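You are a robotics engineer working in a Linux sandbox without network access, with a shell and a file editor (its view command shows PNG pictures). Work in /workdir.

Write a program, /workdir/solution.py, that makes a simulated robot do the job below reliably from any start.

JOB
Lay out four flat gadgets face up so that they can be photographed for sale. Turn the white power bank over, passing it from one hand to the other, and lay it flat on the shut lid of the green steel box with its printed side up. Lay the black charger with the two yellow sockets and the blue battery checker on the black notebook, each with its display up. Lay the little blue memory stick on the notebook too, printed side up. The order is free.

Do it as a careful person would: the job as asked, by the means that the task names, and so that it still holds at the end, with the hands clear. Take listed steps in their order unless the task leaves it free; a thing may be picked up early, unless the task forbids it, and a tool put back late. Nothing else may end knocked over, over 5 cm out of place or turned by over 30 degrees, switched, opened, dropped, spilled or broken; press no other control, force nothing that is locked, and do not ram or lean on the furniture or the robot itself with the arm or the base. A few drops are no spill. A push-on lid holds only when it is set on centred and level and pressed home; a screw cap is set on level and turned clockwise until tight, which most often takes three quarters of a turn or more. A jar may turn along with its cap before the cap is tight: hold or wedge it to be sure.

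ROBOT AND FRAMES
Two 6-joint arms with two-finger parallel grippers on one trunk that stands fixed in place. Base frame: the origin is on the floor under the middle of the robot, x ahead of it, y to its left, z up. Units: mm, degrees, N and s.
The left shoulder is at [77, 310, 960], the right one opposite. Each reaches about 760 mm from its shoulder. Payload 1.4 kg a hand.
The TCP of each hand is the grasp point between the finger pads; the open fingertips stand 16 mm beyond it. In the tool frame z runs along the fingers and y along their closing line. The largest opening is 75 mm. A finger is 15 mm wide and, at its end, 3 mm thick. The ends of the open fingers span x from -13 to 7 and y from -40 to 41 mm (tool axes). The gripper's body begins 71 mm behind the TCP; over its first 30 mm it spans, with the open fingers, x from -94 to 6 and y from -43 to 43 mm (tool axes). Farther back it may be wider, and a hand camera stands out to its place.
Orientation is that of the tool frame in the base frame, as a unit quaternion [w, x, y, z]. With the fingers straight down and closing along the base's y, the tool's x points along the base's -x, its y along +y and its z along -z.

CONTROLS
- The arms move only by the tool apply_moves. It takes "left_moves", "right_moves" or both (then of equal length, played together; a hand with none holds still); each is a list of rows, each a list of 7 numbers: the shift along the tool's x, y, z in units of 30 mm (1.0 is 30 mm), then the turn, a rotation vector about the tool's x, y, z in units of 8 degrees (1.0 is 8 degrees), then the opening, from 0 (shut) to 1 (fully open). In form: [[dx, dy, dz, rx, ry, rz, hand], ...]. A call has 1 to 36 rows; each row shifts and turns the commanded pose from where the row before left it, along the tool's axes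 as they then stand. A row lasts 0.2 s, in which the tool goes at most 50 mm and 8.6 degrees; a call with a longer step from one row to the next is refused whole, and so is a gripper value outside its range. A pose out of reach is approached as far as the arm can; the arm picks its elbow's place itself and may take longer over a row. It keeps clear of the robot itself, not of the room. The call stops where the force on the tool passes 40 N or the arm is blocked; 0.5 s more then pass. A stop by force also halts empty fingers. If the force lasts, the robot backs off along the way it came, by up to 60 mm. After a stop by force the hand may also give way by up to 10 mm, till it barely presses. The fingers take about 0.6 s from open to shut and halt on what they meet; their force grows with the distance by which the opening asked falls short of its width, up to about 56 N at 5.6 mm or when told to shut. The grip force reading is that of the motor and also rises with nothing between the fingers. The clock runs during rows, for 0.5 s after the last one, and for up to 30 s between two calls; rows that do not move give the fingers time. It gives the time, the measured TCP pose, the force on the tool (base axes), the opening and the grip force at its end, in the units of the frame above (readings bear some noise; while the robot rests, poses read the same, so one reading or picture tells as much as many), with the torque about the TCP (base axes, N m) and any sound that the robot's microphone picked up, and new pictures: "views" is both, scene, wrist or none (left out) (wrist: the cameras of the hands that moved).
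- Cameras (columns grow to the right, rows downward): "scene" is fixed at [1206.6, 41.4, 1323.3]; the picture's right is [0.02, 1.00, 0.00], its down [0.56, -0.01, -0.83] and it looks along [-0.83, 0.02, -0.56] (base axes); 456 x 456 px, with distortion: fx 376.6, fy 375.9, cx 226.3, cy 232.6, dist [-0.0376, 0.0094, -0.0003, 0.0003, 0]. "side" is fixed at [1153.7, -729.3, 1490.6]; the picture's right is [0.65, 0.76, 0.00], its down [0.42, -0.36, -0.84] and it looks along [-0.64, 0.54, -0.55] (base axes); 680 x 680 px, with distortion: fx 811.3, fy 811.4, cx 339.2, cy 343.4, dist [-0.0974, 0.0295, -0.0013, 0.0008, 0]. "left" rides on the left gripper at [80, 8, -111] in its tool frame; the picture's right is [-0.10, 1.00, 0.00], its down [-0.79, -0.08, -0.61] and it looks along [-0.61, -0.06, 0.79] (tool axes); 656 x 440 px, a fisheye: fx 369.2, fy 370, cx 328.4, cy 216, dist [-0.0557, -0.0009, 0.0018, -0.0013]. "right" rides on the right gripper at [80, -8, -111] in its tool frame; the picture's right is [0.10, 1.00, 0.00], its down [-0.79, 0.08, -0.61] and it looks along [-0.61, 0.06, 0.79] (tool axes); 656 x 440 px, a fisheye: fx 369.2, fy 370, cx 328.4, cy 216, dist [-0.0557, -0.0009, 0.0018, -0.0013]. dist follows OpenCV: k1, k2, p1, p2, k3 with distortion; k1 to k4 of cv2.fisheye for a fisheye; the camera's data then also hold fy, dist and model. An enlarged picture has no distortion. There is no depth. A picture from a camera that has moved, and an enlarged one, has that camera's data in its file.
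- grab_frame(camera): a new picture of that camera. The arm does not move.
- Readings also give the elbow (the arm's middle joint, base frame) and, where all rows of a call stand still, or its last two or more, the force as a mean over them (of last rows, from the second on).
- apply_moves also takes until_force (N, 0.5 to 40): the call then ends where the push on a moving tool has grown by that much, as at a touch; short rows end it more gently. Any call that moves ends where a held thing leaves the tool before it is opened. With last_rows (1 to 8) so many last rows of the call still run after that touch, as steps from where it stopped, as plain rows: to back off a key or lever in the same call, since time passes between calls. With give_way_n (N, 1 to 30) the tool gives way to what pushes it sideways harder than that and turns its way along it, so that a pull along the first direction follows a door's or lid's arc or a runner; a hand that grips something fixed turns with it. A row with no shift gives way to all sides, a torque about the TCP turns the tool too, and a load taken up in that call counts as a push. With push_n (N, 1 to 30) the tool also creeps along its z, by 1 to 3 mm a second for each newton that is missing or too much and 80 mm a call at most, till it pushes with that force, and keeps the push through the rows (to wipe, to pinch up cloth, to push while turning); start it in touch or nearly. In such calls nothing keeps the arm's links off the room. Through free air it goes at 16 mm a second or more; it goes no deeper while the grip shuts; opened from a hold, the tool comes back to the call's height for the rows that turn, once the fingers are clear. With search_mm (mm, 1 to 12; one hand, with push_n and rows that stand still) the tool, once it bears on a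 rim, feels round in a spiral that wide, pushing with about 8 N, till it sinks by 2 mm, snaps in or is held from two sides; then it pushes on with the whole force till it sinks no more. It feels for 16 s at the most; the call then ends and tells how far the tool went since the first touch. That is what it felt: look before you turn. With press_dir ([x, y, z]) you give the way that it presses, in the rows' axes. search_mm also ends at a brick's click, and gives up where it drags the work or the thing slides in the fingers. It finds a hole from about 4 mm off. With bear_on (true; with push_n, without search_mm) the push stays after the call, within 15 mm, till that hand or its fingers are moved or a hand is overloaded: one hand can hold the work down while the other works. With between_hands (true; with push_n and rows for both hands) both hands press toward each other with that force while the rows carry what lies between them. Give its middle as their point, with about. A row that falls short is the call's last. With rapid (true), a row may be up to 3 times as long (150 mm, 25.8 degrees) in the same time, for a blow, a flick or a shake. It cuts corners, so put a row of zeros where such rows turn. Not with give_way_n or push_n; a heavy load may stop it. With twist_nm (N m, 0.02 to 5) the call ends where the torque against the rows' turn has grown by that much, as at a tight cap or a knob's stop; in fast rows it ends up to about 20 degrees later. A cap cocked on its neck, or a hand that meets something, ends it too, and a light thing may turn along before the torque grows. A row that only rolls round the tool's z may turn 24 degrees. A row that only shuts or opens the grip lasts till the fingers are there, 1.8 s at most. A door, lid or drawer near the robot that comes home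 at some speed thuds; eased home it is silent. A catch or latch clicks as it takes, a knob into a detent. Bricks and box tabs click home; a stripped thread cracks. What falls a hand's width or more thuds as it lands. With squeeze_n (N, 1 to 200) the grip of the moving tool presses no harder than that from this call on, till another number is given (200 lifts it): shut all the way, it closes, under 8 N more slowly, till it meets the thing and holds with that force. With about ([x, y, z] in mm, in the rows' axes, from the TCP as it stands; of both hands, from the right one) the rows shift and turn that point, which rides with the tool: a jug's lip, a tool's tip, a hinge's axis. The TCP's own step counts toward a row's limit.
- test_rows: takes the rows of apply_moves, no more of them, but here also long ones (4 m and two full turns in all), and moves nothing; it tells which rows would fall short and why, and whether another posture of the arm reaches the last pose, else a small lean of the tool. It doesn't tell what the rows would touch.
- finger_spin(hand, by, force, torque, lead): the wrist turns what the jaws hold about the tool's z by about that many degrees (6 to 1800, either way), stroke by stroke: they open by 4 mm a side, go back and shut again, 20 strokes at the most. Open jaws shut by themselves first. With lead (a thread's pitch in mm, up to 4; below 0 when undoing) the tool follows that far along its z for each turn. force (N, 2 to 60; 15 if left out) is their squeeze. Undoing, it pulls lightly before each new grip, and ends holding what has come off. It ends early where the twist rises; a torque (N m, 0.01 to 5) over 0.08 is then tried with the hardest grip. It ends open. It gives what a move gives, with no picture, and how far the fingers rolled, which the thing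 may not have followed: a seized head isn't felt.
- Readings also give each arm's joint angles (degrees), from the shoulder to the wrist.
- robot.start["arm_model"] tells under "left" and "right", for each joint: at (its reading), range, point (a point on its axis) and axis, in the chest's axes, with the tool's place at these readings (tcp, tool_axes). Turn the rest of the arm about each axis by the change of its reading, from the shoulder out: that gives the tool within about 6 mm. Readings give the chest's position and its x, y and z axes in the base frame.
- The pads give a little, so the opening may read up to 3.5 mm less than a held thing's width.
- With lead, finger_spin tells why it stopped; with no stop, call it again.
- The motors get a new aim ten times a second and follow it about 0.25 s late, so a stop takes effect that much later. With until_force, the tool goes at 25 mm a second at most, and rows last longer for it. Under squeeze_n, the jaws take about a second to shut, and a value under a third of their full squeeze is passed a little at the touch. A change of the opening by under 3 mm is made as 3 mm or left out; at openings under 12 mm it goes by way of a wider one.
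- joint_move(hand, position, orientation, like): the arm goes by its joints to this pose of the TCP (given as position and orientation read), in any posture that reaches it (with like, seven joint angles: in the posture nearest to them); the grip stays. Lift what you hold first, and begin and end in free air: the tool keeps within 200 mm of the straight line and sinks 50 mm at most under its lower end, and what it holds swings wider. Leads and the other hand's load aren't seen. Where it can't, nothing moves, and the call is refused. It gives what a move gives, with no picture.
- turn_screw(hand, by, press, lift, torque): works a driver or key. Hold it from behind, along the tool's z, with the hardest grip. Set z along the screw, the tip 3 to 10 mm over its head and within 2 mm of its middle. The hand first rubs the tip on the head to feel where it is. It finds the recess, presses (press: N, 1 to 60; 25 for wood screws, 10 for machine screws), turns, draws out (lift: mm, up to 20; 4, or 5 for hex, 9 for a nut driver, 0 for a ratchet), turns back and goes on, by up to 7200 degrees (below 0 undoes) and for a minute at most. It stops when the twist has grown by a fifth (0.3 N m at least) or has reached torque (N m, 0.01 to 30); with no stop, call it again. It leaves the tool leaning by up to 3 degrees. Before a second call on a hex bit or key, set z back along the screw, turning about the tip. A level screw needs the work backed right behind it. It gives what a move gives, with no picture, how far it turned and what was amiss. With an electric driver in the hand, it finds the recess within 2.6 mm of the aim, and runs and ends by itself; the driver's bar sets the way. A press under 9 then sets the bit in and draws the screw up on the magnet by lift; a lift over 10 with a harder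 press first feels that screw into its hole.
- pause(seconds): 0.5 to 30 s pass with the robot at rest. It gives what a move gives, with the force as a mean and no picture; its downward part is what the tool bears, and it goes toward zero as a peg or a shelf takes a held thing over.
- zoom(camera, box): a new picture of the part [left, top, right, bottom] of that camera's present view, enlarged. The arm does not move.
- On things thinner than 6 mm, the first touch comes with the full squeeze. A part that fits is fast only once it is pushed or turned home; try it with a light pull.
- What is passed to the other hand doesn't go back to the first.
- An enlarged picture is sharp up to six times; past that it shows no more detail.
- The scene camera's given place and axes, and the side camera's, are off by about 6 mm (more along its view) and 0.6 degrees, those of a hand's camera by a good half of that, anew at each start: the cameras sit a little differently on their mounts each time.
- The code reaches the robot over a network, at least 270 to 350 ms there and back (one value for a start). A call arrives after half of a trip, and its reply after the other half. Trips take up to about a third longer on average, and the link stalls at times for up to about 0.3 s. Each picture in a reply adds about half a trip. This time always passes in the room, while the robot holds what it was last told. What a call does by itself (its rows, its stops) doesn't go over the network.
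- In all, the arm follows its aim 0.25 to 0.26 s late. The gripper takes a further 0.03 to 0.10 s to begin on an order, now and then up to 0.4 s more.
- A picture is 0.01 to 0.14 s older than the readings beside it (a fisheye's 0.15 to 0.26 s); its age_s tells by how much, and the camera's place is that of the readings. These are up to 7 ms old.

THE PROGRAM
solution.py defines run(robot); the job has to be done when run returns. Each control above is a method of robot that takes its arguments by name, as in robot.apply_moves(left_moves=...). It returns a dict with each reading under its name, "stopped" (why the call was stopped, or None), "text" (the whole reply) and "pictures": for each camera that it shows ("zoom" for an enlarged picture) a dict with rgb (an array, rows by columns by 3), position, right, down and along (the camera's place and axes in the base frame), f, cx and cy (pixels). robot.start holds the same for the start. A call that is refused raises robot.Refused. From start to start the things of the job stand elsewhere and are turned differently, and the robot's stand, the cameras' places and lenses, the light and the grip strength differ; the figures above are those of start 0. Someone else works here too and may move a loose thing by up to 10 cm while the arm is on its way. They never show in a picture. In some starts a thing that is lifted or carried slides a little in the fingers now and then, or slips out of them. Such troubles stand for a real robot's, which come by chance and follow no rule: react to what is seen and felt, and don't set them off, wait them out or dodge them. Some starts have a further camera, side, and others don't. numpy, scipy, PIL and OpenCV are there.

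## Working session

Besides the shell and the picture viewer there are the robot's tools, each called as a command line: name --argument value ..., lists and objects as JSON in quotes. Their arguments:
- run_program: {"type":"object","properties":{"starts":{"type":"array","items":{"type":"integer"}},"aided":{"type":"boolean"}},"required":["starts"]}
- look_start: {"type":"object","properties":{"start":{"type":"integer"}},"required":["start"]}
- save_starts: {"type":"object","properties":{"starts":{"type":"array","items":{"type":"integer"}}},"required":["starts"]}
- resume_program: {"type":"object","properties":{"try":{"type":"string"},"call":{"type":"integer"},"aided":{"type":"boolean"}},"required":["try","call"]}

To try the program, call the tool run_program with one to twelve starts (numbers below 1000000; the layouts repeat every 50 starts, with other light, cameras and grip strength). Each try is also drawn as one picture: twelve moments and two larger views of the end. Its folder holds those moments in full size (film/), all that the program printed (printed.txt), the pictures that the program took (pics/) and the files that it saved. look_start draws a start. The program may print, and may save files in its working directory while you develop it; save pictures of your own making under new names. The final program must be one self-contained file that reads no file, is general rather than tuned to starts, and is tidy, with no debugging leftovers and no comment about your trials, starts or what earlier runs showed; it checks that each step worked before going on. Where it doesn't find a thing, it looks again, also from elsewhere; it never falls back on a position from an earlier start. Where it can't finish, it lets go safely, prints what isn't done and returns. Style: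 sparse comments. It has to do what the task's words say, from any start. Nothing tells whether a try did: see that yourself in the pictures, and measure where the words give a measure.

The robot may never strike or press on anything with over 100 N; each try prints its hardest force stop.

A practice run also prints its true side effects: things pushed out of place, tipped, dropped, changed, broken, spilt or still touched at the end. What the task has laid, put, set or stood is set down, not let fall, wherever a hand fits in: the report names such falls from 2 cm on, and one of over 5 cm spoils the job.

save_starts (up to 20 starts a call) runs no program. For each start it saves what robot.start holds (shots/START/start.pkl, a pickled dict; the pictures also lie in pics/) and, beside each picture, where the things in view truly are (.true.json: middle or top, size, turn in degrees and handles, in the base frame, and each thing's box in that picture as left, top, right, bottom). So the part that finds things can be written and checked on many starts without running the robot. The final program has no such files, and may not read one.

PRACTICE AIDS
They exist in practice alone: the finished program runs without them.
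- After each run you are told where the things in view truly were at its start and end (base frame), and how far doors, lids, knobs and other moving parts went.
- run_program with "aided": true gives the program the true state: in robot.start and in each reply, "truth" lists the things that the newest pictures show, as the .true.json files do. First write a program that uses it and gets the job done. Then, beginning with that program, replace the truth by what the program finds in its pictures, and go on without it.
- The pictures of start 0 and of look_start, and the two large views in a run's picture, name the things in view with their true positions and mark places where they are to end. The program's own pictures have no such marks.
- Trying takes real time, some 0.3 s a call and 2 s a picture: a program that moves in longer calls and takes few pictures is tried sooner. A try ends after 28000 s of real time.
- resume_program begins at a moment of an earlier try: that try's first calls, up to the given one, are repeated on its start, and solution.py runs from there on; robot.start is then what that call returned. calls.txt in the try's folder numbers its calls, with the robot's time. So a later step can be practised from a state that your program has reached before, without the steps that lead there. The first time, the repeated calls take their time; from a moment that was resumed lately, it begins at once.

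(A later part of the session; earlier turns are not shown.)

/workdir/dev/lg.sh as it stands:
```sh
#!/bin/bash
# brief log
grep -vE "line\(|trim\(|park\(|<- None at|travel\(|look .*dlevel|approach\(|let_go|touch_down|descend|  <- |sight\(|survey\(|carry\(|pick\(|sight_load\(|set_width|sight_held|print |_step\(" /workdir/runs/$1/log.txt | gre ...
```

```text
truly, at the start (base frame, mm): power bank middle [429.0, 142.0, 728.0], turned 87.0 degrees; battery box lid middle [419.0, 298.0, 792.0], turned to -0.0 degrees (shut 0.0, open 105.0); black dual charger middle [355.0, -156.0, 736.0], turned -36.0 degrees; notebook middle [524.0, 0.0, 726.0], turned -92.0 degrees; blue battery checker middle [354.0, 71.0, 729.0], turned 172.0 degrees; usb stick middle [444.0, -349.0, 724.0], turned -76.0 degrees; battery box catch middle [420.0, 217.0, 799.0], turned to 0.0 degrees (shut 0.0, open 90.0); dual charger start key middle [382.0, -183.0, 753.0], slid to -0.0 (shut 0.0, open 2.0); dual charger store key middle [377.0, -191.0, 753.0], slid to -0.0 (shut 0.0, open 2.0); dual charger current roller middle [394.0, -167.0, 751.0], turned to -0.0 degrees (shut 0.0, open 360.0); green steel battery box middle [420.0, 294.0, 757.0], turned 0.0 degrees; purple flight battery middle [601.0, 132.0, 733.0], turned -4.0 degrees; orange flight battery middle [601.0, 198.0, 733.0], turned 1.0 degrees; green flight battery middle [601.0, 262.0, 733.0], turned -2.0 degrees; blue flight battery middle [601.0, 328.0, 733.0], turned 3.0 degrees
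truly, at the end (base frame, mm): power bank middle [419.0, 303.0, 801.0], turned -89.0 degrees; battery box lid middle [419.0, 298.0, 792.0], turned to -0.0 degrees (shut 0.0, open 105.0); black dual charger middle [554.0, 21.0, 749.0], turned -2.0 degrees; notebook middle [524.0, 0.0, 726.0], turned -92.0 degrees; blue battery checker middle [456.0, 18.0, 742.0], turned 87.0 degrees; usb stick middle [465.0, -51.0, 737.0], turned -2.0 degrees; battery box catch middle [420.0, 217.0, 799.0], turned to 0.0 degrees (shut 0.0, open 90.0); green steel battery box middle [420.0, 294.0, 757.0], turned 0.0 degrees; kitchen scale middle [380.0, -500.0, 729.0], turned -90.0 degrees; kitchen scale tare button middle [294.0, -555.0, 739.0], slid to -0.0 (shut 0.0, open 2.0); blue flight battery middle [601.0, 328.0, 733.0], turned 3.0 degrees; green flight battery middle [601.0, 262.0, 733.0], turned -2.0 degrees; battery checker socket middle [480.0, 17.0, 742.0], slid to -0.0 (shut 0.0, open 0.0); orange flight battery middle [601.0, 198.0, 733.0], turned 1.0 degrees
truly, parts that move: battery box lid turns from 0 (shut) to 105 (open) degrees: -0 at the start, -0 to -0 on the way, -0 at the end; battery box catch turns from 0 (shut) to 90 (open) degrees: 0 at the start, 0 to 0 on the way, 0 at the end; dual charger start key slides from 0 (shut) to 2 (open) mm: -0 at the start, -0 to -0 on the way, -0 at the end; dual charger store key slides from 0 (shut) to 2 (open) mm: -0 at the start, -0 to -0 on the way, -0 at the end; dual charger current roller turns from 0 (shut) to 360 (open) degrees: -0 at the start, -0 to -0 on the way, -0 at the end; kitchen scale tare button slides from 0 (shut) to 2 (open) mm: -0 at the start, -0 to -0 on the way, -0 at the end; dual charger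 power inlet slides from 0 (shut) to 0 (open) mm: -0 at the start, -0 to -0 on the way, -0 at the end; battery checker socket slides from 0 (shut) to 0 (open) mm: -0 at the start, -0 to 0.3 on the way, -0 at the end
Setback: the checker was moved
DROP left 20/22
Setback: dropped for practice
Done: all four things lie in their places.
calls 193 t 306

start 225: the program ran to its end; ended at 429 s after 279 calls; force stops 0; side effects: none; picture: runs/027_start225/film.png
truly, at the start (base frame, mm): power bank middle [479.0, 42.0, 728.0], turned 87.0 degrees; battery box lid middle [469.0, 198.0, 792.0], turned to -0.0 degrees (shut 0.0, open 105.0); black dual charger middle [343.0, -178.0, 736.0], turned 80.0 degrees; notebook middle [639.0, -144.0, 726.0], turned 102.0 degrees; blue battery checker middle [394.0, -63.0, 729.0], turned 168.0 degrees; usb stick middle [401.0, -376.0, 724.0], turned 88.0 degrees; dual charger store key middle [364.0, -143.0, 753.0], slid to -0.0 (shut 0.0, open 2.0); dual charger start key middle [355.0, -142.0, 753.0], slid to -0.0 (shut 0.0, open 2.0); dual charger left socket middle [370.0, -197.0, 734.0], slid to -0.0 (shut 0.0, open 0.0); dual charger current roller middle [336.0, -138.0, 751.0], turned to -0.0 degrees (shut 0.0, open 360.0); dual charger right socket middle [374.0, -170.0, 734.0], slid to -0.0 (shut 0.0, open 0.0); dual charger power inlet middle [317.0, -154.0, 734.0], slid to -0.0 (shut 0.0, open 0.0); battery checker socket middle [399.0, -39.0, 729.0], slid to -0.0 (shut 0.0, open 0.0); steel parts dish middle [655.0, -335.0, 741.0], turned -90.0 degrees; lid middle [635.0, 580.0, 930.0], turned -90.0 degrees; green steel battery box middle [470.0, 194.0, 757.0], turned 0.0 degrees
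truly, at the end (base frame, mm): power bank middle [469.0, 203.0, 801.0], turned 90.0 degrees; battery box lid middle [469.0, 198.0, 792.0], turned to -0.0 degrees (shut 0.0, open 105.0); black dual charger middle [606.0, -182.0, 749.0], turned 12.0 degrees; notebook middle [639.0, -144.0, 726.0], turned 102.0 degrees; blue battery checker middle [665.0, -101.0, 742.0], turned -168.0 degrees; usb stick middle [583.0, -124.0, 737.0], turned 11.0 degrees; battery box catch middle [470.0, 117.0, 799.0], turned to 0.0 degrees (shut 0.0, open 90.0); green steel battery box middle [470.0, 194.0, 757.0], turned 0.0 degrees; kitchen scale middle [430.0, -600.0, 729.0], turned -90.0 degrees; kitchen scale tare button middle [344.0, -655.0, 739.0], slid to -0.0 (shut 0.0, open 2.0)
truly, parts that move: battery box lid turns from 0 (shut) to 105 (open) degrees: -0 at the start, -0 to -0 on the way, -0 at the end; dual charger store key slides from 0 (shut) to 2 (open) mm: -0 at the start, -0 to -0 on the way, -0 at the end; dual charger start key slides from 0 (shut) to 2 (open) mm: -0 at the start, -0 to -0 on the way, -0 at the end; dual charger left socket slides from 0 (shut) to 0 (open) mm: -0 at the start, -0 to 0.3 on the way, -0 at the end; dual charger current roller turns from 0 (shut) to 360 (open) degrees: -0 at the start, -0 to -0 on the way, -0 at the end; dual charger right socket slides from 0 (shut) to 0 (open) mm: -0 at the start, -0 to 0.3 on the way, -0 at the end; dual charger power inlet slides from 0 (shut) to 0 (open) mm: -0 at the start, -0 to -0 on the way, -0 at the end; battery checker socket slides from 0 (shut) to 0 (open) mm: -0 at the start, -0 to 0.3 on the way, -0 at the end
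Setback: the memory stick was moved
DROP right 11/17
Setback: dropped for practice
Setback: the power bank doesn't come down flat
Done: all four things lie in their places.
calls 279 t 424

start 226: the program ran to its end; ended at 457 s after 281 calls; force stops 0; side effects: none; picture: runs/027_start226/film.png
truly, at the start (base frame, mm): power bank middle [479.0, 142.0, 728.0], turned 87.0 degrees; battery box lid middle [469.0, 298.0, 792.0], turned to -0.0 degrees (shut 0.0, open 105.0); black dual charger middle [482.0, -116.0, 736.0], turned -19.0 degrees; notebook middle [682.0, -25.0, 726.0], turned -95.0 degrees; blue battery checker middle [424.0, 63.0, 729.0], turned -7.0 degrees; usb stick middle [538.0, -259.0, 724.0], turned -45.0 degrees; battery box catch middle [470.0, 217.0, 799.0], turned to 0.0 degrees (shut 0.0, open 90.0); green steel battery box middle [470.0, 294.0, 757.0], turned 0.0 degrees; orange flight battery middle [651.0, 198.0, 733.0], turned 1.0 degrees; purple flight battery middle [651.0, 132.0, 733.0], turned -4.0 degrees; green flight battery middle [651.0, 263.0, 733.0], turned -2.0 degrees; blue flight battery middle [651.0, 329.0, 733.0], turned 3.0 degrees; dual charger current roller middle [522.0, -115.0, 751.0], turned to -0.0 degrees (shut 0.0, open 360.0); dual charger power inlet middle [510.0, -95.0, 734.0], slid to -0.0 (shut 0.0, open 0.0); sponge middle [635.0, 450.0, 736.0]; green battery lead middle [724.0, 266.0, 728.0]
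truly, at the end (base frame, mm): power bank middle [463.0, 309.0, 801.0], turned -89.0 degrees; battery box lid middle [469.0, 298.0, 792.0], turned to -0.0 degrees (shut 0.0, open 105.0); black dual charger middle [687.0, -67.0, 749.0], turned -4.0 degrees; notebook middle [682.0, -25.0, 726.0], turned -95.0 degrees; blue battery checker middle [633.0, 19.0, 742.0], turned -5.0 degrees; usb stick middle [589.0, -55.0, 737.0], turned 85.0 degrees; battery box catch middle [470.0, 217.0, 799.0], turned to 0.0 degrees (shut 0.0, open 90.0); green steel battery box middle [470.0, 294.0, 757.0], turned 0.0 degrees; kitchen scale tare button middle [344.0, -555.0, 739.0], slid to -0.0 (shut 0.0, open 2.0); kitchen scale middle [430.0, -500.0, 729.0], turned -90.0 degrees
truly, parts that move: battery box lid turns from 0 (shut) to 105 (open) degrees: -0 at the start, -0 to -0 on the way, -0 at the end; battery box catch turns from 0 (shut) to 90 (open) degrees: 0 at the start, 0 to 0 on the way, 0 at the end; dual charger current roller turns from 0 (shut) to 360 (open) degrees: -0 at the start, -0 to -0 on the way, -0 at the end; dual charger power inlet slides from 0 (shut) to 0 (open) mm: -0 at the start, -0 to -0 on the way, -0 at the end; kitchen scale tare button slides from 0 (shut) to 2 (open) mm: -0 at the start, -0 to -0 on the way, -0 at the end; dual charger store key slides from 0 (shut) to 2 (open) mm: -0 at the start, -0 to -0 on the way, -0 at the end; dual charger start key slides from 0 (shut) to 2 (open) mm: -0 at the start, -0 to -0 on the way, -0 at the end; battery checker socket slides from 0 (shut) to 0 (open) mm: -0 at the start, -0 to 0.3 on the way, -0 at the end
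Setback: the power bank was moved
Setback: the right arm was stopped: stopped in row 14 (right hand): the held thing left the tool; the commanded pose is now the measured one
Setback: the right arm was stopped: stopped in row 7 (right hand): the held thing left the tool; the commanded pose is now the measured one
Setback: the power bank slid in the fingers
DROP left 8/23
Setback: dropped for practice
Done: all four things lie in their places.
calls 281 t 453

start 227: the program ran to its end; ended at 290 s after 167 calls; force stops 0; side effects: none; picture: runs/027_start227/film.png
truly, at the start (base frame, mm): power bank middle [379.0, 42.0, 728.0], turned 87.0 degrees; battery box lid middle [369.0, 198.0, 792.0], turned to -0.0 degrees (shut 0.0, open 105.0); black dual charger middle [260.0, -301.0, 736.0], turned 137.0 degrees; notebook middle [599.0, -155.0, 726.0], turned 95.0 degrees; blue battery checker middle [292.0, -179.0, 729.0], turned -121.0 degrees; usb stick middle [387.0, -306.0, 724.0], turned 130.0 degrees; mug middle [535.0, 460.0, 767.0], turned 30.0 degrees; water bottle middle [535.0, 580.0, 826.0], turned -90.0 degrees; sponge middle [535.0, 350.0, 736.0]; dual charger store key middle [242.0, -264.0, 753.0], slid to -0.0 (shut 0.0, open 2.0); dual charger start key middle [236.0, -271.0, 753.0], slid to -0.0 (shut 0.0, open 2.0); dual charger left socket middle [291.0, -289.0, 734.0], slid to -0.0 (shut 0.0, open 0.0); dual charger current roller middle [223.0, -285.0, 751.0], turned to -0.0 degrees (shut 0.0, open 360.0); dual charger right socket middle [270.0, -270.0, 734.0], slid to -0.0 (shut 0.0, open 0.0); green steel battery box middle [370.0, 194.0, 757.0], turned 0.0 degrees; blue flight battery middle [551.0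, 228.0, 733.0], turned 3.0 degrees
truly, at the end (base frame, mm): power bank middle [366.0, 207.0, 801.0], turned 90.0 degrees; battery box lid middle [369.0, 199.0, 792.0], turned to -0.0 degrees (shut 0.0, open 105.0); black dual charger middle [542.0, -154.0, 749.0], turned 95.0 degrees; notebook middle [599.0, -155.0, 726.0], turned 95.0 degrees; blue battery checker middle [627.0, -134.0, 742.0], turned -175.0 degrees; usb stick middle [628.0, -196.0, 737.0], turned -175.0 degrees; green steel battery box middle [370.0, 195.0, 757.0], turned 0.0 degrees; battery box catch middle [370.0, 118.0, 799.0], turned to 0.0 degrees (shut 0.0, open 90.0); sponge middle [535.0, 350.0, 736.0]; dual charger power inlet middle [511.0, -136.0, 747.0], slid to -0.0 (shut 0.0, open 0.0); mug middle [535.0, 460.0, 767.0], turned 30.0 degrees; blue flight battery middle [551.0, 228.0, 733.0], turned 3.0 degrees; dual charger current roller middle [525.0, -117.0, 764.0], turned to -0.0 degrees (shut 0.0, open 360.0); kitchen scale middle [330.0, -600.0, 729.0], turned -90.0 degrees; steel parts dish middle [555.0, -335.0, 741.0], turned -90.0 degrees; lid middle [535.0, 580.0, 930.0], turned -90.0 degrees
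truly, parts that move: battery box lid turns from 0 (shut) to 105 (open) degrees: -0 at the start, -0 to -0 on the way, -0 at the end; dual charger store key slides from 0 (shut) to 2 (open) mm: -0 at the start, -0 to -0 on the way, -0 at the end; dual charger start key slides from 0 (shut) to 2 (open) mm: -0 at the start, -0 to -0 on the way, -0 at the end; dual charger left socket slides from 0 (shut) to 0 (open) mm: -0 at the start, -0 to 0.3 on the way, -0 at the end; dual charger current roller turns from 0 (shut) to 360 (open) degrees: -0 at the start, -0 to -0 on the way, -0 at the end; dual charger right socket slides from 0 (shut) to 0 (open) mm: -0 at the start, -0 to 0.3 on the way, -0 at the end; battery box catch turns from 0 (shut) to 90 (open) degrees: 0 at the start, 0 to 0 on the way, 0 at the end; battery checker socket slides from 0 (shut) to 0 (open) mm: -0 at the start, -0 to -0 on the way, -0 at the end
DROP right 13/17
Setback: dropped for practice
Done: all four things lie in their places.
calls 167 t 285

start 228: the program ran to its end; ended at 357 s after 212 calls; force stops 0; side effects: none; picture: runs/027_start228/film.png
truly, at the start (base frame, mm): power bank middle [429.0, 42.0, 728.0], turned 87.0 degrees; battery box lid middle [419.0, 198.0, 792.0], turned to -0.0 degrees (shut 0.0, open 105.0); black dual charger middle [317.0, -232.0, 736.0], turned -81.0 degrees; notebook middle [567.0, -131.0, 726.0], turned -98.0 degrees; blue battery checker middle [302.0, 7.0, 729.0], turned 26.0 degrees; usb stick middle [430.0, -428.0, 724.0], turned 153.0 degrees; battery box catch middle [420.0, 117.0, 799.0], turned to 0.0 degrees (shut 0.0, open 90.0); dual charger start key middle [318.0, -270.0, 753.0], slid to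 -0.0 (shut 0.0, open 2.0); dual charger store key middle [308.0, -272.0, 753.0], slid to -0.0 (shut 0.0, open 2.0); battery checker socket middle [313.0, -15.0, 729.0], slid to -0.0 (shut 0.0, open 0.0); dual charger current roller middle [337.0, -267.0, 751.0], turned to -0.0 degrees (shut 0.0, open 360.0); green steel battery box middle [420.0, 194.0, 757.0], turned 0.0 degrees; dual charger power inlet middle [349.0, -247.0, 734.0], slid to -0.0 (shut 0.0, open 0.0); orange flight battery middle [601.0, 98.0, 733.0], turned 1.0 degrees; purple flight battery middle [601.0, 32.0, 733.0], turned -4.0 degrees; green flight battery middle [601.0, 162.0, 733.0], turned -2.0 degrees
truly, at the end (base frame, mm): power bank middle [417.0, 205.0, 801.0], turned -90.0 degrees; battery box lid middle [419.0, 198.0, 792.0], turned to -0.0 degrees (shut 0.0, open 105.0); black dual charger middle [578.0, -124.0, 749.0], turned 82.0 degrees; notebook middle [567.0, -129.0, 726.0], turned -98.0 degrees; blue battery checker middle [488.0, -139.0, 742.0], turned 81.0 degrees; usb stick middle [508.0, -69.0, 737.0], turned 172.0 degrees; battery box catch middle [420.0, 117.0, 799.0], turned to 0.0 degrees (shut 0.0, open 90.0); green steel battery box middle [420.0, 194.0, 757.0], turned 0.0 degrees; battery checker socket middle [513.0, -143.0, 742.0], slid to -0.0 (shut 0.0, open 0.0); kitchen scale middle [380.0, -600.0, 729.0], turned -90.0 degrees; sponge middle [585.0, 350.0, 736.0]; kitchen scale tare button middle [294.0, -655.0, 739.0], slid to -0.0 (shut 0.0, open 2.0); mug middle [585.0, 460.0, 767.0], turned 30.0 degrees; blue flight battery middle [601.0, 228.0, 733.0], turned 3.0 degrees; dual charger power inlet middle [552.0, -100.0, 747.0], slid to -0.0 (shut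 0.0, open 0.0); steel parts dish middle [605.0, -335.0, 741.0], turned -90.0 degrees
truly, parts that move: battery box lid turns from 0 (shut) to 105 (open) degrees: -0 at the start, -0 to -0 on the way, -0 at the end; battery box catch turns from 0 (shut) to 90 (open) degrees: 0 at the start, 0 to 0 on the way, 0 at the end; dual charger start key slides from 0 (shut) to 2 (open) mm: -0 at the start, -0 to -0 on the way, -0 at the end; dual charger store key slides from 0 (shut) to 2 (open) mm: -0 at the start, -0 to -0 on the way, -0 at the end; battery checker socket slides from 0 (shut) to 0 (open) mm: -0 at the start, -0 to 0.3 on the way, -0 at the end; dual charger current roller turns from 0 (shut) to 360 (open) degrees: -0 at the start, -0 to -0 on the way, -0 at the end; dual charger power inlet slides from 0 (shut) to 0 (open) mm: -0 at the start, -0 to -0 on the way, -0 at the end; kitchen scale tare button slides from 0 (shut) to 2 (open) mm: -0 at the start, -0 to -0 on the way, -0 at the end
DROP right 9/19
Setback: dropped for practice
Done: all four things lie in their places.
calls 212 t 353

start 229: the program ran to its end; ended at 323 s after 184 calls; force stops 0; side effects: none; picture: runs/027_start229/film.png
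truly, at the start (base frame, mm): power bank middle [479.0, 92.0, 728.0], turned 87.0 degrees; battery box lid middle [469.0, 248.0, 792.0], turned to -0.0 degrees (shut 0.0, open 105.0); black dual charger middle [362.0, -178.0, 736.0], turned 56.0 degrees; notebook middle [625.0, -62.0, 726.0], turned 71.0 degrees; blue battery checker middle [430.0, -27.0, 729.0], turned 114.0 degrees; usb stick middle [460.0, -323.0, 724.0], turned -68.0 degrees; battery box catch middle [470.0, 167.0, 799.0], turned to 0.0 degrees (shut 0.0, open 90.0); dual charger current roller middle [372.0, -139.0, 751.0], turned to -0.0 degrees (shut 0.0, open 360.0); dual charger power inlet middle [349.0, -145.0, 734.0], slid to -0.0 (shut 0.0, open 0.0); green steel battery box middle [470.0, 244.0, 757.0], turned 0.0 degrees; battery checker socket middle [453.0, -17.0, 729.0], slid to -0.0 (shut 0.0, open 0.0); orange flight battery middle [651.0, 148.0, 733.0], turned 1.0 degrees; purple flight battery middle [651.0, 82.0, 733.0], turned -4.0 degrees; green flight battery middle [651.0, 213.0, 733.0], turned -2.0 degrees; blue flight battery middle [651.0, 279.0, 733.0], turned 3.0 degrees
truly, at the end (base frame, mm): power bank middle [468.0, 256.0, 801.0], turned -90.0 degrees; battery box lid middle [469.0, 248.0, 792.0], turned to -0.0 degrees (shut 0.0, open 105.0); black dual charger middle [658.0, -99.0, 749.0], turned -19.0 degrees; notebook middle [625.0, -62.0, 726.0], turned 71.0 degrees; blue battery checker middle [566.0, -17.0, 742.0], turned 71.0 degrees; usb stick middle [558.0, -86.0, 737.0], turned -19.0 degrees; battery box catch middle [470.0, 167.0, 799.0], turned to 0.0 degrees (shut 0.0, open 90.0); green steel battery box middle [470.0, 244.0, 757.0], turned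 0.0 degrees; kitchen scale tare button middle [344.0, -605.0, 739.0], slid to -0.0 (shut 0.0, open 2.0); kitchen scale middle [430.0, -550.0, 729.0], turned -90.0 degrees
truly, parts that move: battery box lid turns from 0 (shut) to 105 (open) degrees: -0 at the start, -0 to -0 on the way, -0 at the end; battery box catch turns from 0 (shut) to 90 (open) degrees: 0 at the start, 0 to 0 on the way, 0 at the end; dual charger current roller turns from 0 (shut) to 360 (open) degrees: -0 at the start, -0 to -0 on the way, -0 at the end; dual charger power inlet slides from 0 (shut) to 0 (open) mm: -0 at the start, -0 to -0 on the way, -0 at the end; battery checker socket slides from 0 (shut) to 0 (open) mm: -0 at the start, -0 to 0.3 on the way, -0 at the end; kitchen scale tare button slides from 0 (shut) to 2 (open) mm: -0 at the start, -0 to -0 on the way, -0 at the end; dual charger start key slides from 0 (shut) to 2 (open) mm: -0 at the start, -0 to -0 on the way, -0 at the end; dual charger store key slides from 0 (shut) to 2 (open) mm: -0 at the start, -0 to -0 on the way, -0 at the end
DROP right 16/18
Setback: dropped for practice
Done: all four things lie in their places.
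calls 184 t 317

start 230: the program ran to its end; ended at 355 s after 215 calls; force stops 0; side effects: none; picture: runs/027_start230/film.png
truly, at the start (base frame, mm): power bank middle [429.0, 92.0, 728.0], turned 87.0 degrees; battery box lid middle [419.0, 248.0, 792.0], turned to -0.0 degrees (shut 0.0, open 105.0); black dual charger middle [402.0, -344.0, 736.0], turned -89.0 degrees; notebook middle [578.0, -103.0, 726.0], turned -97.0 degrees; blue battery checker middle [294.0, 59.0, 729.0], turned -134.0 degrees; usb stick middle [425.0, -126.0, 724.0], turned -117.0 degrees; dual charger left socket middle [372.0, -330.0, 734.0], slid to -0.0 (shut 0.0, open 0.0); battery checker socket middle [277.0, 76.0, 729.0], slid to -0.0 (shut 0.0, open 0.0); dual charger right socket middle [373.0, -358.0, 734.0], slid to -0.0 (shut 0.0, open 0.0); dual charger store key middle [387.0, -382.0, 753.0], slid to -0.0 (shut 0.0, open 2.0); dual charger start key middle [397.0, -382.0, 753.0], slid to -0.0 (shut 0.0, open 2.0); green steel battery box middle [420.0, 244.0, 757.0], turned 0.0 degrees; dual charger current roller middle [416.0, -382.0, 751.0], turned to -0.0 degrees (shut 0.0, open 360.0); dual charger power inlet middle [432.0, -363.0, 734.0], slid to -0.0 (shut 0.0, open 0.0); lid middle [585.0, 630.0, 930.0], turned -90.0 degrees; battery box catch middle [420.0, 167.0, 799.0], turned to 0.0 degrees (shut 0.0, open 90.0)
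truly, at the end (base frame, mm): power bank middle [421.0, 251.0, 801.0], turned -89.0 degrees; battery box lid middle [419.0, 248.0, 792.0], turned to -0.0 degrees (shut 0.0, open 105.0); black dual charger middle [611.0, -126.0, 749.0], turned 172.0 degrees; notebook middle [578.0, -102.0, 726.0], turned -98.0 degrees; blue battery checker middle [523.0, -77.0, 742.0], turned -98.0 degrees; usb stick middle [508.0, -140.0, 737.0], turned 172.0 degrees; battery box catch middle [420.0, 167.0, 799.0], turned to 0.5 degrees (shut 0.0, open 90.0); green steel battery box middle [420.0, 244.0, 757.0], turned 0.0 degrees; kitchen scale middle [380.0, -550.0, 729.0], turned -90.0 degrees; kitchen scale tare button middle [294.0, -605.0, 739.0], slid to -0.0 (shut 0.0, open 2.0); battery checker socket middle [499.0, -73.0, 742.0], slid to -0.0 (shut 0.0, open 0.0); dual charger current roller middle [571.0, -134.0, 764.0], turned to -0.0 degrees (shut 0.0, open 360.0); blue flight battery middle [601.0, 279.0, 733.0], turned 3.0 degrees; sponge middle [585.0, 400.0, 736.0]; green flight battery middle [601.0, 213.0, 733.0], turned -2.0 degrees; dual charger start key middle [574.0, -115.0, 766.0], slid to -0.0 (shut 0.0, open 2.0)
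truly, parts that move: battery box lid turns from 0 (shut) to 105 (open) degrees: -0 at the start, -0 to -0 on the way, -0 at the end; dual charger left socket slides from 0 (shut) to 0 (open) mm: -0 at the start, -0 to 0.3 on the way, -0 at the end; battery checker socket slides from 0 (shut) to 0 (open) mm: -0 at the start, -0 to 0.3 on the way, -0 at the end; dual charger right socket slides from 0 (shut) to 0 (open) mm: -0 at the start, -0 to -0 on the way, -0 at the end; dual charger store key slides from 0 (shut) to 2 (open) mm: -0 at the start, -0 to -0 on the way, -0 at the end; dual charger start key slides from 0 (shut) to 2 (open) mm: -0 at the start, -0 to -0 on the way, -0 at the end; dual charger current roller turns from 0 (shut) to 360 (open) degrees: -0 at the start, -0 to -0 on the way, -0 at the end; dual charger power inlet slides from 0 (shut) to 0 (open) mm: -0 at the start, -0 to -0 on the way, -0 at the end
Setback: the memory stick was moved
DROP left 12/19
Setback: dropped for practice
Done: all four things lie in their places.
calls 215 t 351

start 231: the program ran to its end; ended at 300 s after 188 calls; force stops 0; side effects: none; picture: runs/027_start231/film.png
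truly, at the start (base frame, mm): power bank middle [479.0, 92.0, 728.0], turned 87.0 degrees; battery box lid middle [469.0, 248.0, 792.0], turned to -0.0 degrees (shut 0.0, open 105.0); black dual charger middle [389.0, -187.0, 736.0], turned -53.0 degrees; notebook middle [566.0, -79.0, 726.0], turned -179.0 degrees; blue battery checker middle [351.0, -42.0, 729.0], turned -122.0 degrees; usb stick middle [533.0, -313.0, 724.0], turned 97.0 degrees; battery box catch middle [470.0, 167.0, 799.0], turned to 0.0 degrees (shut 0.0, open 90.0); dual charger store key middle [400.0, -227.0, 753.0], slid to -0.0 (shut 0.0, open 2.0); dual charger start key middle [407.0, -221.0, 753.0], slid to -0.0 (shut 0.0, open 2.0); dual charger current roller middle [423.0, -209.0, 751.0], turned to -0.0 degrees (shut 0.0, open 360.0); battery checker socket middle [330.0, -29.0, 729.0], slid to -0.0 (shut 0.0, open 0.0); dual charger power inlet middle [424.0, -185.0, 734.0], slid to -0.0 (shut 0.0, open 0.0); green steel battery box middle [470.0, 244.0, 757.0], turned 0.0 degrees; orange flight battery middle [651.0, 148.0, 733.0], turned 1.0 degrees; purple flight battery middle [651.0, 82.0, 733.0], turned -4.0 degrees; green flight battery middle [651.0, 212.0, 733.0], turned -2.0 degrees
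truly, at the end (base frame, mm): power bank middle [468.0, 257.0, 801.0], turned -89.0 degrees; battery box lid middle [469.0, 248.0, 792.0], turned to -0.0 degrees (shut 0.0, open 105.0); black dual charger middle [555.0, -36.0, 749.0], turned 1.0 degrees; notebook middle [566.0, -79.0, 726.0], turned -179.0 degrees; blue battery checker middle [573.0, -125.0, 742.0], turned 91.0 degrees; usb stick middle [515.0, -136.0, 737.0], turned 91.0 degrees; battery box catch middle [470.0, 167.0, 799.0], turned to 0.0 degrees (shut 0.0, open 90.0); green steel battery box middle [470.0, 244.0, 757.0], turned 0.0 degrees; kitchen scale middle [430.0, -550.0, 729.0], turned -90.0 degrees; kitchen scale tare button middle [344.0, -605.0, 739.0], slid to -0.0 (shut 0.0, open 2.0)
truly, parts that move: battery box lid turns from 0 (shut) to 105 (open) degrees: -0 at the start, -0 to -0 on the way, -0 at the end; battery box catch turns from 0 (shut) to 90 (open) degrees: 0 at the start, 0 to 0 on the way, 0 at the end; dual charger store key slides from 0 (shut) to 2 (open) mm: -0 at the start, -0 to -0 on the way, -0 at the end; dual charger start key slides from 0 (shut) to 2 (open) mm: -0 at the start, -0 to -0 on the way, -0 at the end; dual charger current roller turns from 0 (shut) to 360 (open) degrees: -0 at the start, -0 to -0 on the way, -0 at the end; battery checker socket slides from 0 (shut) to 0 (open) mm: -0 at the start, -0 to 0.3 on the way, -0 at the end; dual charger power inlet slides from 0 (shut) to 0 (open) mm: -0 at the start, -0 to -0 on the way, -0 at the end; kitchen scale tare button slides from 0 (shut) to 2 (open) mm: -0 at the start, -0 to -0 on the way, -0 at the end
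Setback: the memory stick was moved
DROP right 7/19
Setback: dropped for practice
Done: all four things lie in their places.
calls 188 t 295

start 232: the program ran to its end; ended at 348 s after 208 calls; force stops 0; side effects: none; picture: runs/027_start232/film.png
truly, at the start (base frame, mm): power bank middle [429.0, 142.0, 728.0], turned 87.0 degrees; battery box lid middle [419.0, 298.0, 792.0], turned to -0.0 degrees (shut 0.0, open 105.0); black dual charger middle [396.0, -137.0, 736.0], turned -90.0 degrees; notebook middle [613.0, -7.0, 726.0], turned 84.0 degrees; blue battery checker middle [306.0, 74.0, 729.0], turned 27.0 degrees; usb stick middle [447.0, -288.0, 724.0], turned -28.0 degrees; battery box catch middle [420.0, 217.0, 799.0], turned to 0.0 degrees (shut 0.0, open 90.0); battery checker socket middle [317.0, 52.0, 729.0], slid to -0.0 (shut 0.0, open 0.0); dual charger store key middle [381.0, -175.0, 753.0], slid to -0.0 (shut 0.0, open 2.0); green steel battery box middle [420.0, 294.0, 757.0], turned 0.0 degrees; dual charger right socket middle [366.0, -151.0, 734.0], slid to -0.0 (shut 0.0, open 0.0); dual charger start key middle [390.0, -175.0, 753.0], slid to -0.0 (shut 0.0, open 2.0); dual charger current roller middle [410.0, -175.0, 751.0], turned to -0.0 degrees (shut 0.0, open 360.0); dual charger power inlet middle [425.0, -157.0, 734.0], slid to -0.0 (shut 0.0, open 0.0); purple flight battery middle [601.0, 132.0, 733.0], turned -4.0 degrees; orange flight battery middle [601.0, 198.0, 733.0], turned 1.0 degrees
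truly, at the end (base frame, mm): power bank middle [411.0, 305.0, 801.0], turned -90.0 degrees; battery box lid middle [419.0, 298.0, 792.0], turned to -0.0 degrees (shut 0.0, open 105.0); black dual charger middle [649.0, 15.0, 749.0], turned -6.0 degrees; notebook middle [613.0, -7.0, 726.0], turned 84.0 degrees; blue battery checker middle [548.0, 20.0, 742.0], turned 84.0 degrees; usb stick middle [551.0, -45.0, 737.0], turned -5.0 degrees; battery box catch middle [420.0, 217.0, 799.0], turned to 0.0 degrees (shut 0.0, open 90.0); green steel battery box middle [420.0, 294.0, 757.0], turned 0.0 degrees; kitchen scale middle [380.0, -500.0, 729.0], turned -90.0 degrees; kitchen scale tare button middle [294.0, -555.0, 739.0], slid to -0.0 (shut 0.0, open 2.0); blue flight battery middle [601.0, 328.0, 733.0], turned 3.0 degrees; green flight battery middle [601.0, 262.0, 733.0], turned -2.0 degrees
truly, parts that move: battery box lid turns from 0 (shut) to 105 (open) degrees: -0 at the start, -0 to -0 on the way, -0 at the end; battery box catch turns from 0 (shut) to 90 (open) degrees: 0 at the start, 0 to 0 on the way, 0 at the end; battery checker socket slides from 0 (shut) to 0 (open) mm: -0 at the start, -0 to 0.3 on the way, -0 at the end; dual charger store key slides from 0 (shut) to 2 (open) mm: -0 at the start, -0 to -0 on the way, -0 at the end; dual charger right socket slides from 0 (shut) to 0 (open) mm: -0 at the start, -0 to -0 on the way, -0 at the end; dual charger start key slides from 0 (shut) to 2 (open) mm: -0 at the start, -0 to -0 on the way, -0 at the end; dual charger current roller turns from 0 (shut) to 360 (open) degrees: -0 at the start, -0 to -0 on the way, -0 at the end; dual charger power inlet slides from 0 (shut) to 0 (open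) mm: -0 at the start, -0 to -0 on the way, -0 at the end
Setback: the checker was moved
DROP right 13/18
Setback: dropped for practice
Done: all four things lie in their places.
calls 208 t 343
```

```bash
cd /workdir; dev/lg.sh 027_start221 175 | awk '$1>15 && $1<200' | grep -vE "settle (memory|notebook)|register|follow_supp" | head -70; cat dev/pics.py
```

```text
20 lay(right, [509.6 -58.2 737.5 y-151.2], notebook)
35 settle charger [340.3 -121.8 736.5 y-11.4] -> ([341.0 -122.0 736.5 y-11.0], 0.71)
35 settle checker [341.3 33.8 729.0 y-167.0] -> ([341.3 33.8 729.0 y-167.4], 1.01)
36 settle charger [340.3 -121.8 736.5 y-11.4] -> ([342.0 -122.2 736.5 y-10.8], 1.04)
36 settle checker [341.3 33.8 729.0 y-167.0] -> ([341.9 33.2 729.0 y-167.0], 0.53)
38 plan_gadget((left, right), (charger, checker)) -> Carry(checker,right,cost 3.4,to [530.8 -121.7 742.0 y118.7],grasp <5.5 -0.0 10.2 az180.0 t-20.0 r0.0>,notebook) 
40 settle checker [341.3 33.8 729.0 y-167.0] -> ([338.0 35.9 729.0 y-167.0], 1.11)
45 settle checker [341.3 33.8 729.0 y-167.0] -> ([342.1 33.5 729.0 y-167.0], 1.13)
49 lay(right, [530.8 -121.7 742.0 y118.7], notebook)
50 STOPPED stopped in row 11 (right hand): the held thing left the tool; the commanded pose is now the measured one
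50 !! travel: Setback the right arm was stopped: stopped in row 11 (right hand): the held thing left the tool; the commanded pose is now the measured one
50 recover()
60 settle checker [341.3 33.8 729.0 y-167.0] -> ([333.5 28.4 729.0 y-179.0], 0.17)
61 settle charger [340.5 -122.1 736.5 y-11.0] -> ([341.2 -122.2 736.5 y-11.0], 0.70)
62 settle charger [340.5 -122.1 736.5 y-11.0] -> ([342.5 -121.0 736.5 y-10.6], 1.04)
62 search((checker))
67 plan_gadget((left, right), (charger, checker)) -> Carry(checker,right,cost 7.6,to [557.5 -45.7 742.0 y-151.1],grasp <5.5 -0.0 10.2 az180.0 t-20.0 r0.0>,notebook) 
69 settle checker [449.2 -50.4 729.0 y145.6] -> ([451.4 -47.9 729.0 y149.6], 0.84)
71 settle checker [451.0 -47.9 729.0 y149.6] -> ([454.0 -48.8 729.0 y151.4], 0.79)
73 settle checker [451.0 -47.9 729.0 y151.4] -> ([450.9 -48.1 729.0 y150.6], 0.80)
77 SLID checker [ -1.   0.  -8.   0. -12.   0.]
81 recover()
90 settle checker [451.0 -47.9 729.0 y150.6] -> ([441.0 -51.8 729.0 y137.8], 0.66)
92 plan_gadget((left, right), (charger, checker)) -> Carry(checker,right,cost 7.8,to [507.2 -66.7 742.0 y28.9],grasp <8.7 0.0 10.1 az-0.0 t-10.0 r0.0>,notebook) 
94 settle checker [441.1 -51.9 729.0 y137.0] -> ([437.4 -35.3 729.0 y146.8], 0.55)
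96 settle checker [441.1 -51.9 729.0 y137.0] -> ([432.0 -50.0 729.0 y146.0], 0.50)
100 SLID checker [-6.  0. -8.  0. 12.  0.]
104 recover()
113 settle checker [441.1 -51.9 729.0 y137.0] -> ([441.6 -50.6 729.0 y126.8], 0.69)
115 plan_gadget((left, right), (charger, checker)) -> Carry(checker,right,cost 8.3,to [525.9 -63.0 742.0 y-151.2],grasp <17.3 -0.0 10.1 az180.0 t-10.0 r0.0>,notebook) 
117 settle checker [441.4 -52.1 729.0 y122.0] -> ([435.9 -43.7 729.0 y131.8], 0.43)
117 !! sight: Setback the checker was moved
117 recover()
126 settle checker [441.4 -52.1 729.0 y122.0] -> ([435.7 -42.9 729.0 y122.2], 0.72)
128 plan_gadget((left, right), (charger, checker)) -> Carry(checker,right,cost 9.2,to [589.0 -28.3 742.0 y-151.2],grasp <20.1 -0.0 9.6 az180.0 t-34.0 r0.0>,notebook) 
130 settle checker [441.6 -52.0 729.0 y122.0] -> ([437.2 -45.8 729.0 y131.8], 0.52)
130 !! sight: Setback the checker was moved
130 recover()
139 settle checker [441.6 -52.0 729.0 y122.0] -> ([441.5 -51.8 729.0 y122.0], 0.76)
141 plan_gadget((left, right), (charger, checker)) -> Carry(checker,right,cost 9.5,to [538.8 -49.1 742.0 y28.8],grasp <7.5 0.0 10.2 az-0.0 t-20.0 r0.0>,notebook) 
143 settle checker [441.5 -51.8 729.0 y122.0] -> ([433.9 -50.0 729.0 y126.4], 0.35)
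145 settle checker [441.5 -51.8 729.0 y122.0] -> ([432.6 -40.2 729.0 y121.0], 0.26)
145 !! sight: Setback the checker isn't where it was
145 recover()
156 plan_gadget((left, right), (charger, checker)) -> Carry(checker,right,cost 10.4,to [618.5 -94.2 742.0 y28.9],grasp <5.9 0.0 9.6 az-0.0 t-34.0 r0.0>,notebook) 
158 settle checker [436.4 -42.7 729.0 y121.6] -> ([422.0 -46.3 729.0 y121.6], 0.26)
160 settle checker [436.4 -42.7 729.0 y121.6] -> ([433.9 -41.0 729.0 y126.0], 0.18)
160 !! sight: Setback the checker isn't where it was
160 recover()
169 settle checker [436.4 -42.7 729.0 y121.6] -> ([436.5 -42.9 729.0 y121.6], 0.78)
171 plan_gadget((left, right), (charger, checker)) -> Carry(checker,right,cost 11.4,to [536.4 -57.4 742.0 y-151.1],grasp <30.3 -0.0 10.1 az180.0 t-10.0 r0.0>,notebook) 
173 settle checker [436.5 -42.9 729.0 y121.6] -> ([436.8 -43.3 729.0 y131.4], 0.53)
173 !! sight: Setback the checker was moved
173 recover()
182 settle checker [436.5 -42.9 729.0 y121.6] -> ([436.5 -42.9 729.0 y121.6], 0.78)
184 plan_gadget((left, right), (charger, checker)) -> Carry(checker,right,cost 12.2,to [507.3 -66.5 742.0 y28.9],grasp <8.7 0.0 10.1 az-0.0 t-10.0 r0.0>,notebook) 
186 settle checker [436.5 -42.9 729.0 y121.6] -> ([430.5 -51.7 729.0 y131.4], 0.48)
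188 settle checker [436.5 -42.9 729.0 y121.6] -> ([438.0 -44.9 729.0 y120.8], 0.33)
192 recover()
from h5 import *
ims=[]
for a in sys.argv[1:]:
    r,n=a.split(':'); run=glob.glob('/workdir/runs/'+r.replace('/','_start'))[0]; p=load(picindex(run)[int(n)])
    im=cv2.resize(p['rgb'],(492,330),interpolation=cv2.INTER_AREA); cv2.putText(im,a,(2,320),0,0.5,(255,255,0),1); ims.append(im)
save('near',sheet(ims,3))
```

View /workdir/runs/027_start221/film.png

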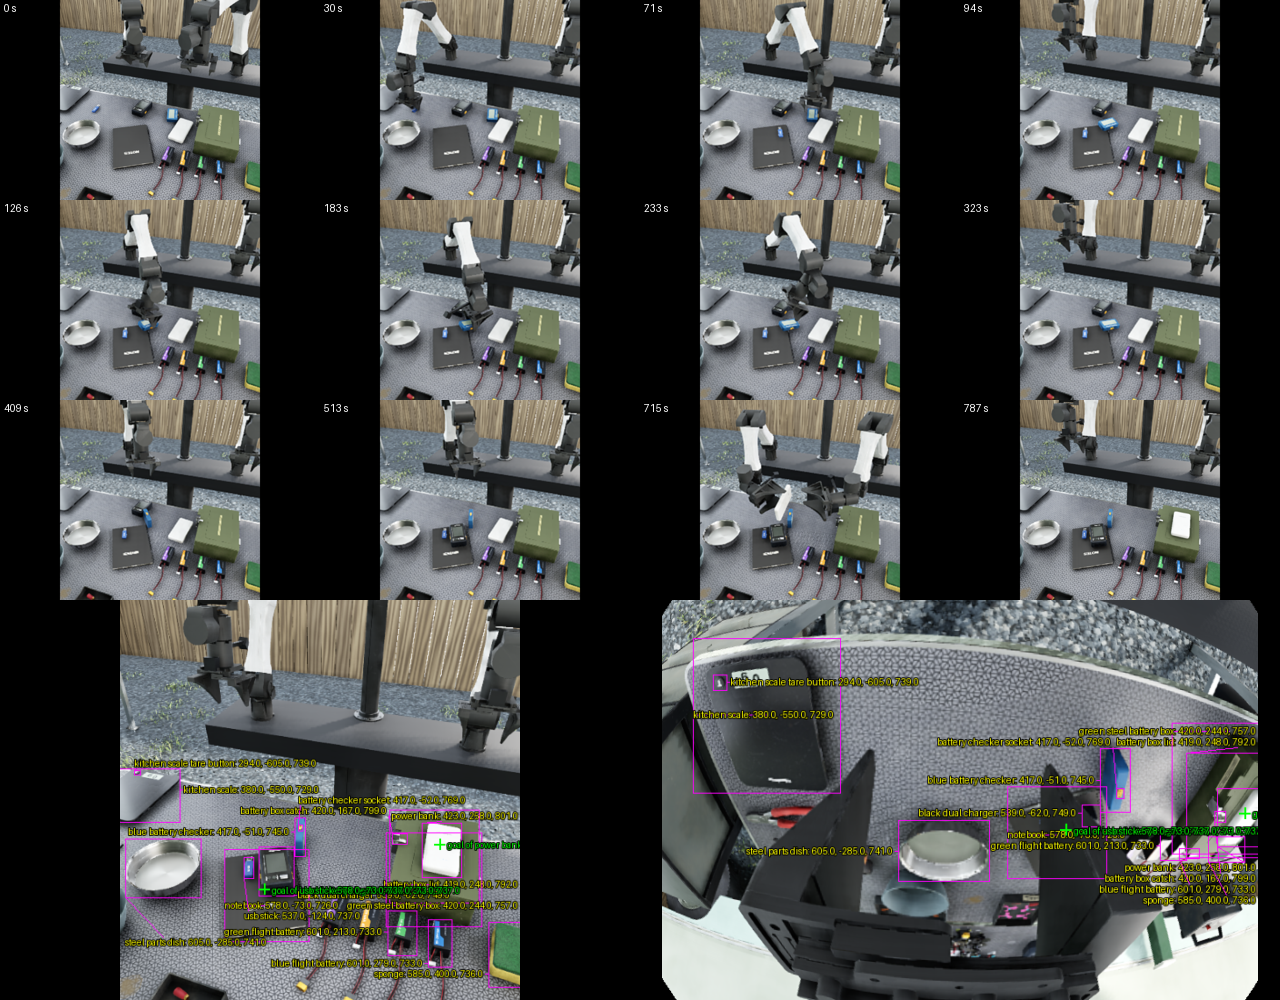

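```bash
cd /workdir/dev; cat h5.py | head -40; cat lib.py | head -50; python3 pics.py 027/221:69 027/221:71 027/221:94 027/221:117 027/221:143 027/221:173; grep -E "^ +(69|94|117|143|173) .*(look|sight)" ../runs/027_start221/log.txt | cut -c1-200
```

```text
from lib import *
import re
def picindex(run):
    pics=[f for f in sorted(glob.glob(run+'/pics/*.png'),key=lambda f:int(f.split('/')[-1].split('_')[0])) if not f.split('/')[-1].startswith('000_')]
    ns=[int(l.split()[0]) for l in open(run+'/calls.txt') if 'grab_frame' in l or 'zoom' in l]
    return dict(zip(ns,[f[:-4] for f in pics]))
def carries(pat):
    for run in sorted(glob.glob('/workdir/runs/'+pat)):
        d=pickle.load(open(run+'/looks.pkl','rb')); idx=picindex(run)
        for L in d['looks']:
            if L['load']:
                k=[k for k in KINDS if k.name==L['load'][0]][0]; mount=d['arms'][L['hand']][0]
                yield dict(name=run.split('start')[-1]+':%d'%L['n'],kind=k,grasp=L['load'][1],mount=mount,camera=L['camera'],pic=load(idx[L['n']]),hand=L['hand'])
def box(im,c,G,col):
    k=c['kind']; h=np.array(k.size)/2; C=grid(*zip(-h,h)); segs=[(a,b) for a in C for b in C if np.count_nonzero(a-b)==1 and (a[2]>0 and b[2]>0)]
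    for x0,x1,y0,y1 in k.marks[:1]:
        r=np.array([[x0,y0,h[2]],[x1,y0,h[2]],[x1,y1,h[2]],[x0,y1,h[2]],[x0,y0,h[2]]]); segs+=list(zip(r,r[1:]))
    for a,b in segs:
        uv,_=project(c['pic'],place(inv(c['mount'])@inv(G),a+(b-a)*np.linspace(0,1,12)[:,None])); cv2.polylines(im,[uv.astype(np.int32)],False,col,1)
if __name__=='__main__':
    ims=[]
    for c in carries(sys.argv[1]):
        im=c['pic']['rgb'].copy(); box(im,c,c['grasp'],(255,0,0)); im=cv2.resize(im[:300,150:510],None,fx=0.55,fy=0.55,interpolation=cv2.INTER_AREA); cv2.putText(im,c['name'],(2,160),0,0.45,(255,255,0),1); ims.append(im)
    print(len(ims)); save('h5',sheet(ims,8))
import glob,json,pickle,time,sys,os
src=''.join(open(f).read() for f in sorted(glob.glob('/workdir/src/[a-y]_*.py')))
open('/tmp/sol.py','w').write(src); sys.path.insert(0,'/tmp')
from sol import *
import sol
from geo import truth,start,load,save
np.set_printoptions(precision=2,suppress=True,linewidth=220)
SS=[0,3,5,10,11,12,13,15,17,20,26,27]
NAMES={CHARGER:'black dual charger',CHECKER:'blue battery checker',STICK:'usb stick',BANK:'power bank',NOTEBOOK:'notebook',BOX:'green steel battery box'}
def truepose(th,k):
    t=th[NAMES[k]]; return flat(*t['centre'],t['yaw']+(90 if k in(BANK,NOTEBOOK) else 0))@frame(p={STICK:(-6,0,0),NOTEBOOK:(0,-3.5,0),BOX:(0,7,0)}.get(k,(0,0,0)))
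def survey(s):
    f=f'/tmp/sv{s}.pkl'
    if not os.path.exists(f):
        t=[load(f[:-4]) for f in sorted(glob.glob(f'/workdir/runs/005_start{s}/pics/*_zoom.png'))]; p=stitch(t); pickle.dump((p,level_camera(p,camera_of(t[0]))),open(f,'wb'))
    return pickle.load(open(f,'rb'))
def draw(im,view,k,T,col=(255,0,0)):
    rim,_=outline(k,T,view.eye,4)
    for u in view.pixels(rim): cv2.circle(im,(int(round(u[0])),int(round(u[1]))),0,col,-1)
    u=view.pixels(place(T,np.array([[0,0,k.size[2]/2],[k.size[0]/2,0,k.size[2]/2]]))).round().astype(int); cv2.line(im,tuple(u[0].tolist()),tuple(u[1].tolist()),col,1)
def g3(a): return np.repeat((np.clip(a,0,1)*255).astype(np.uint8)[...,None],3,2)
def regsurvey(s):
    p,cam=survey(s); v=View(p,cam,WORK_LOW-[60,0],WORK_HIGH,1); G=truepose(truth(s),BANK); T=max(candidates(v,v.seen,BANK),key=lambda c:c[1])[0]
    cam=shifted(cam,np.r_[(G-T)[:2,3],0]); return p,cam
def sheet(ims,n):
    ims=ims+[ims[0]*0]*(-len(ims)%n); return np.vstack([np.hstack(ims[i:i+n]) for i in range(0,len(ims),n)])
  69  119.5           look right dlevel [-1.1  0.2 -0.4 -0.1]
  94  164.7           look right dlevel [ 1.1 -0.6 -0.3 -0.3]
 117  207.2           look right dlevel [ 0.8  0.2  0.1 -0. ]
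 117  207.2           !! sight: Setback the checker was moved
 143  252.4           look right dlevel [ 0.4  0.  -0.1 -0. ]
 173  306.4           look right dlevel [0.1 0.  0.3 0.1]
 173  306.4           !! sight: Setback the checker was moved
```

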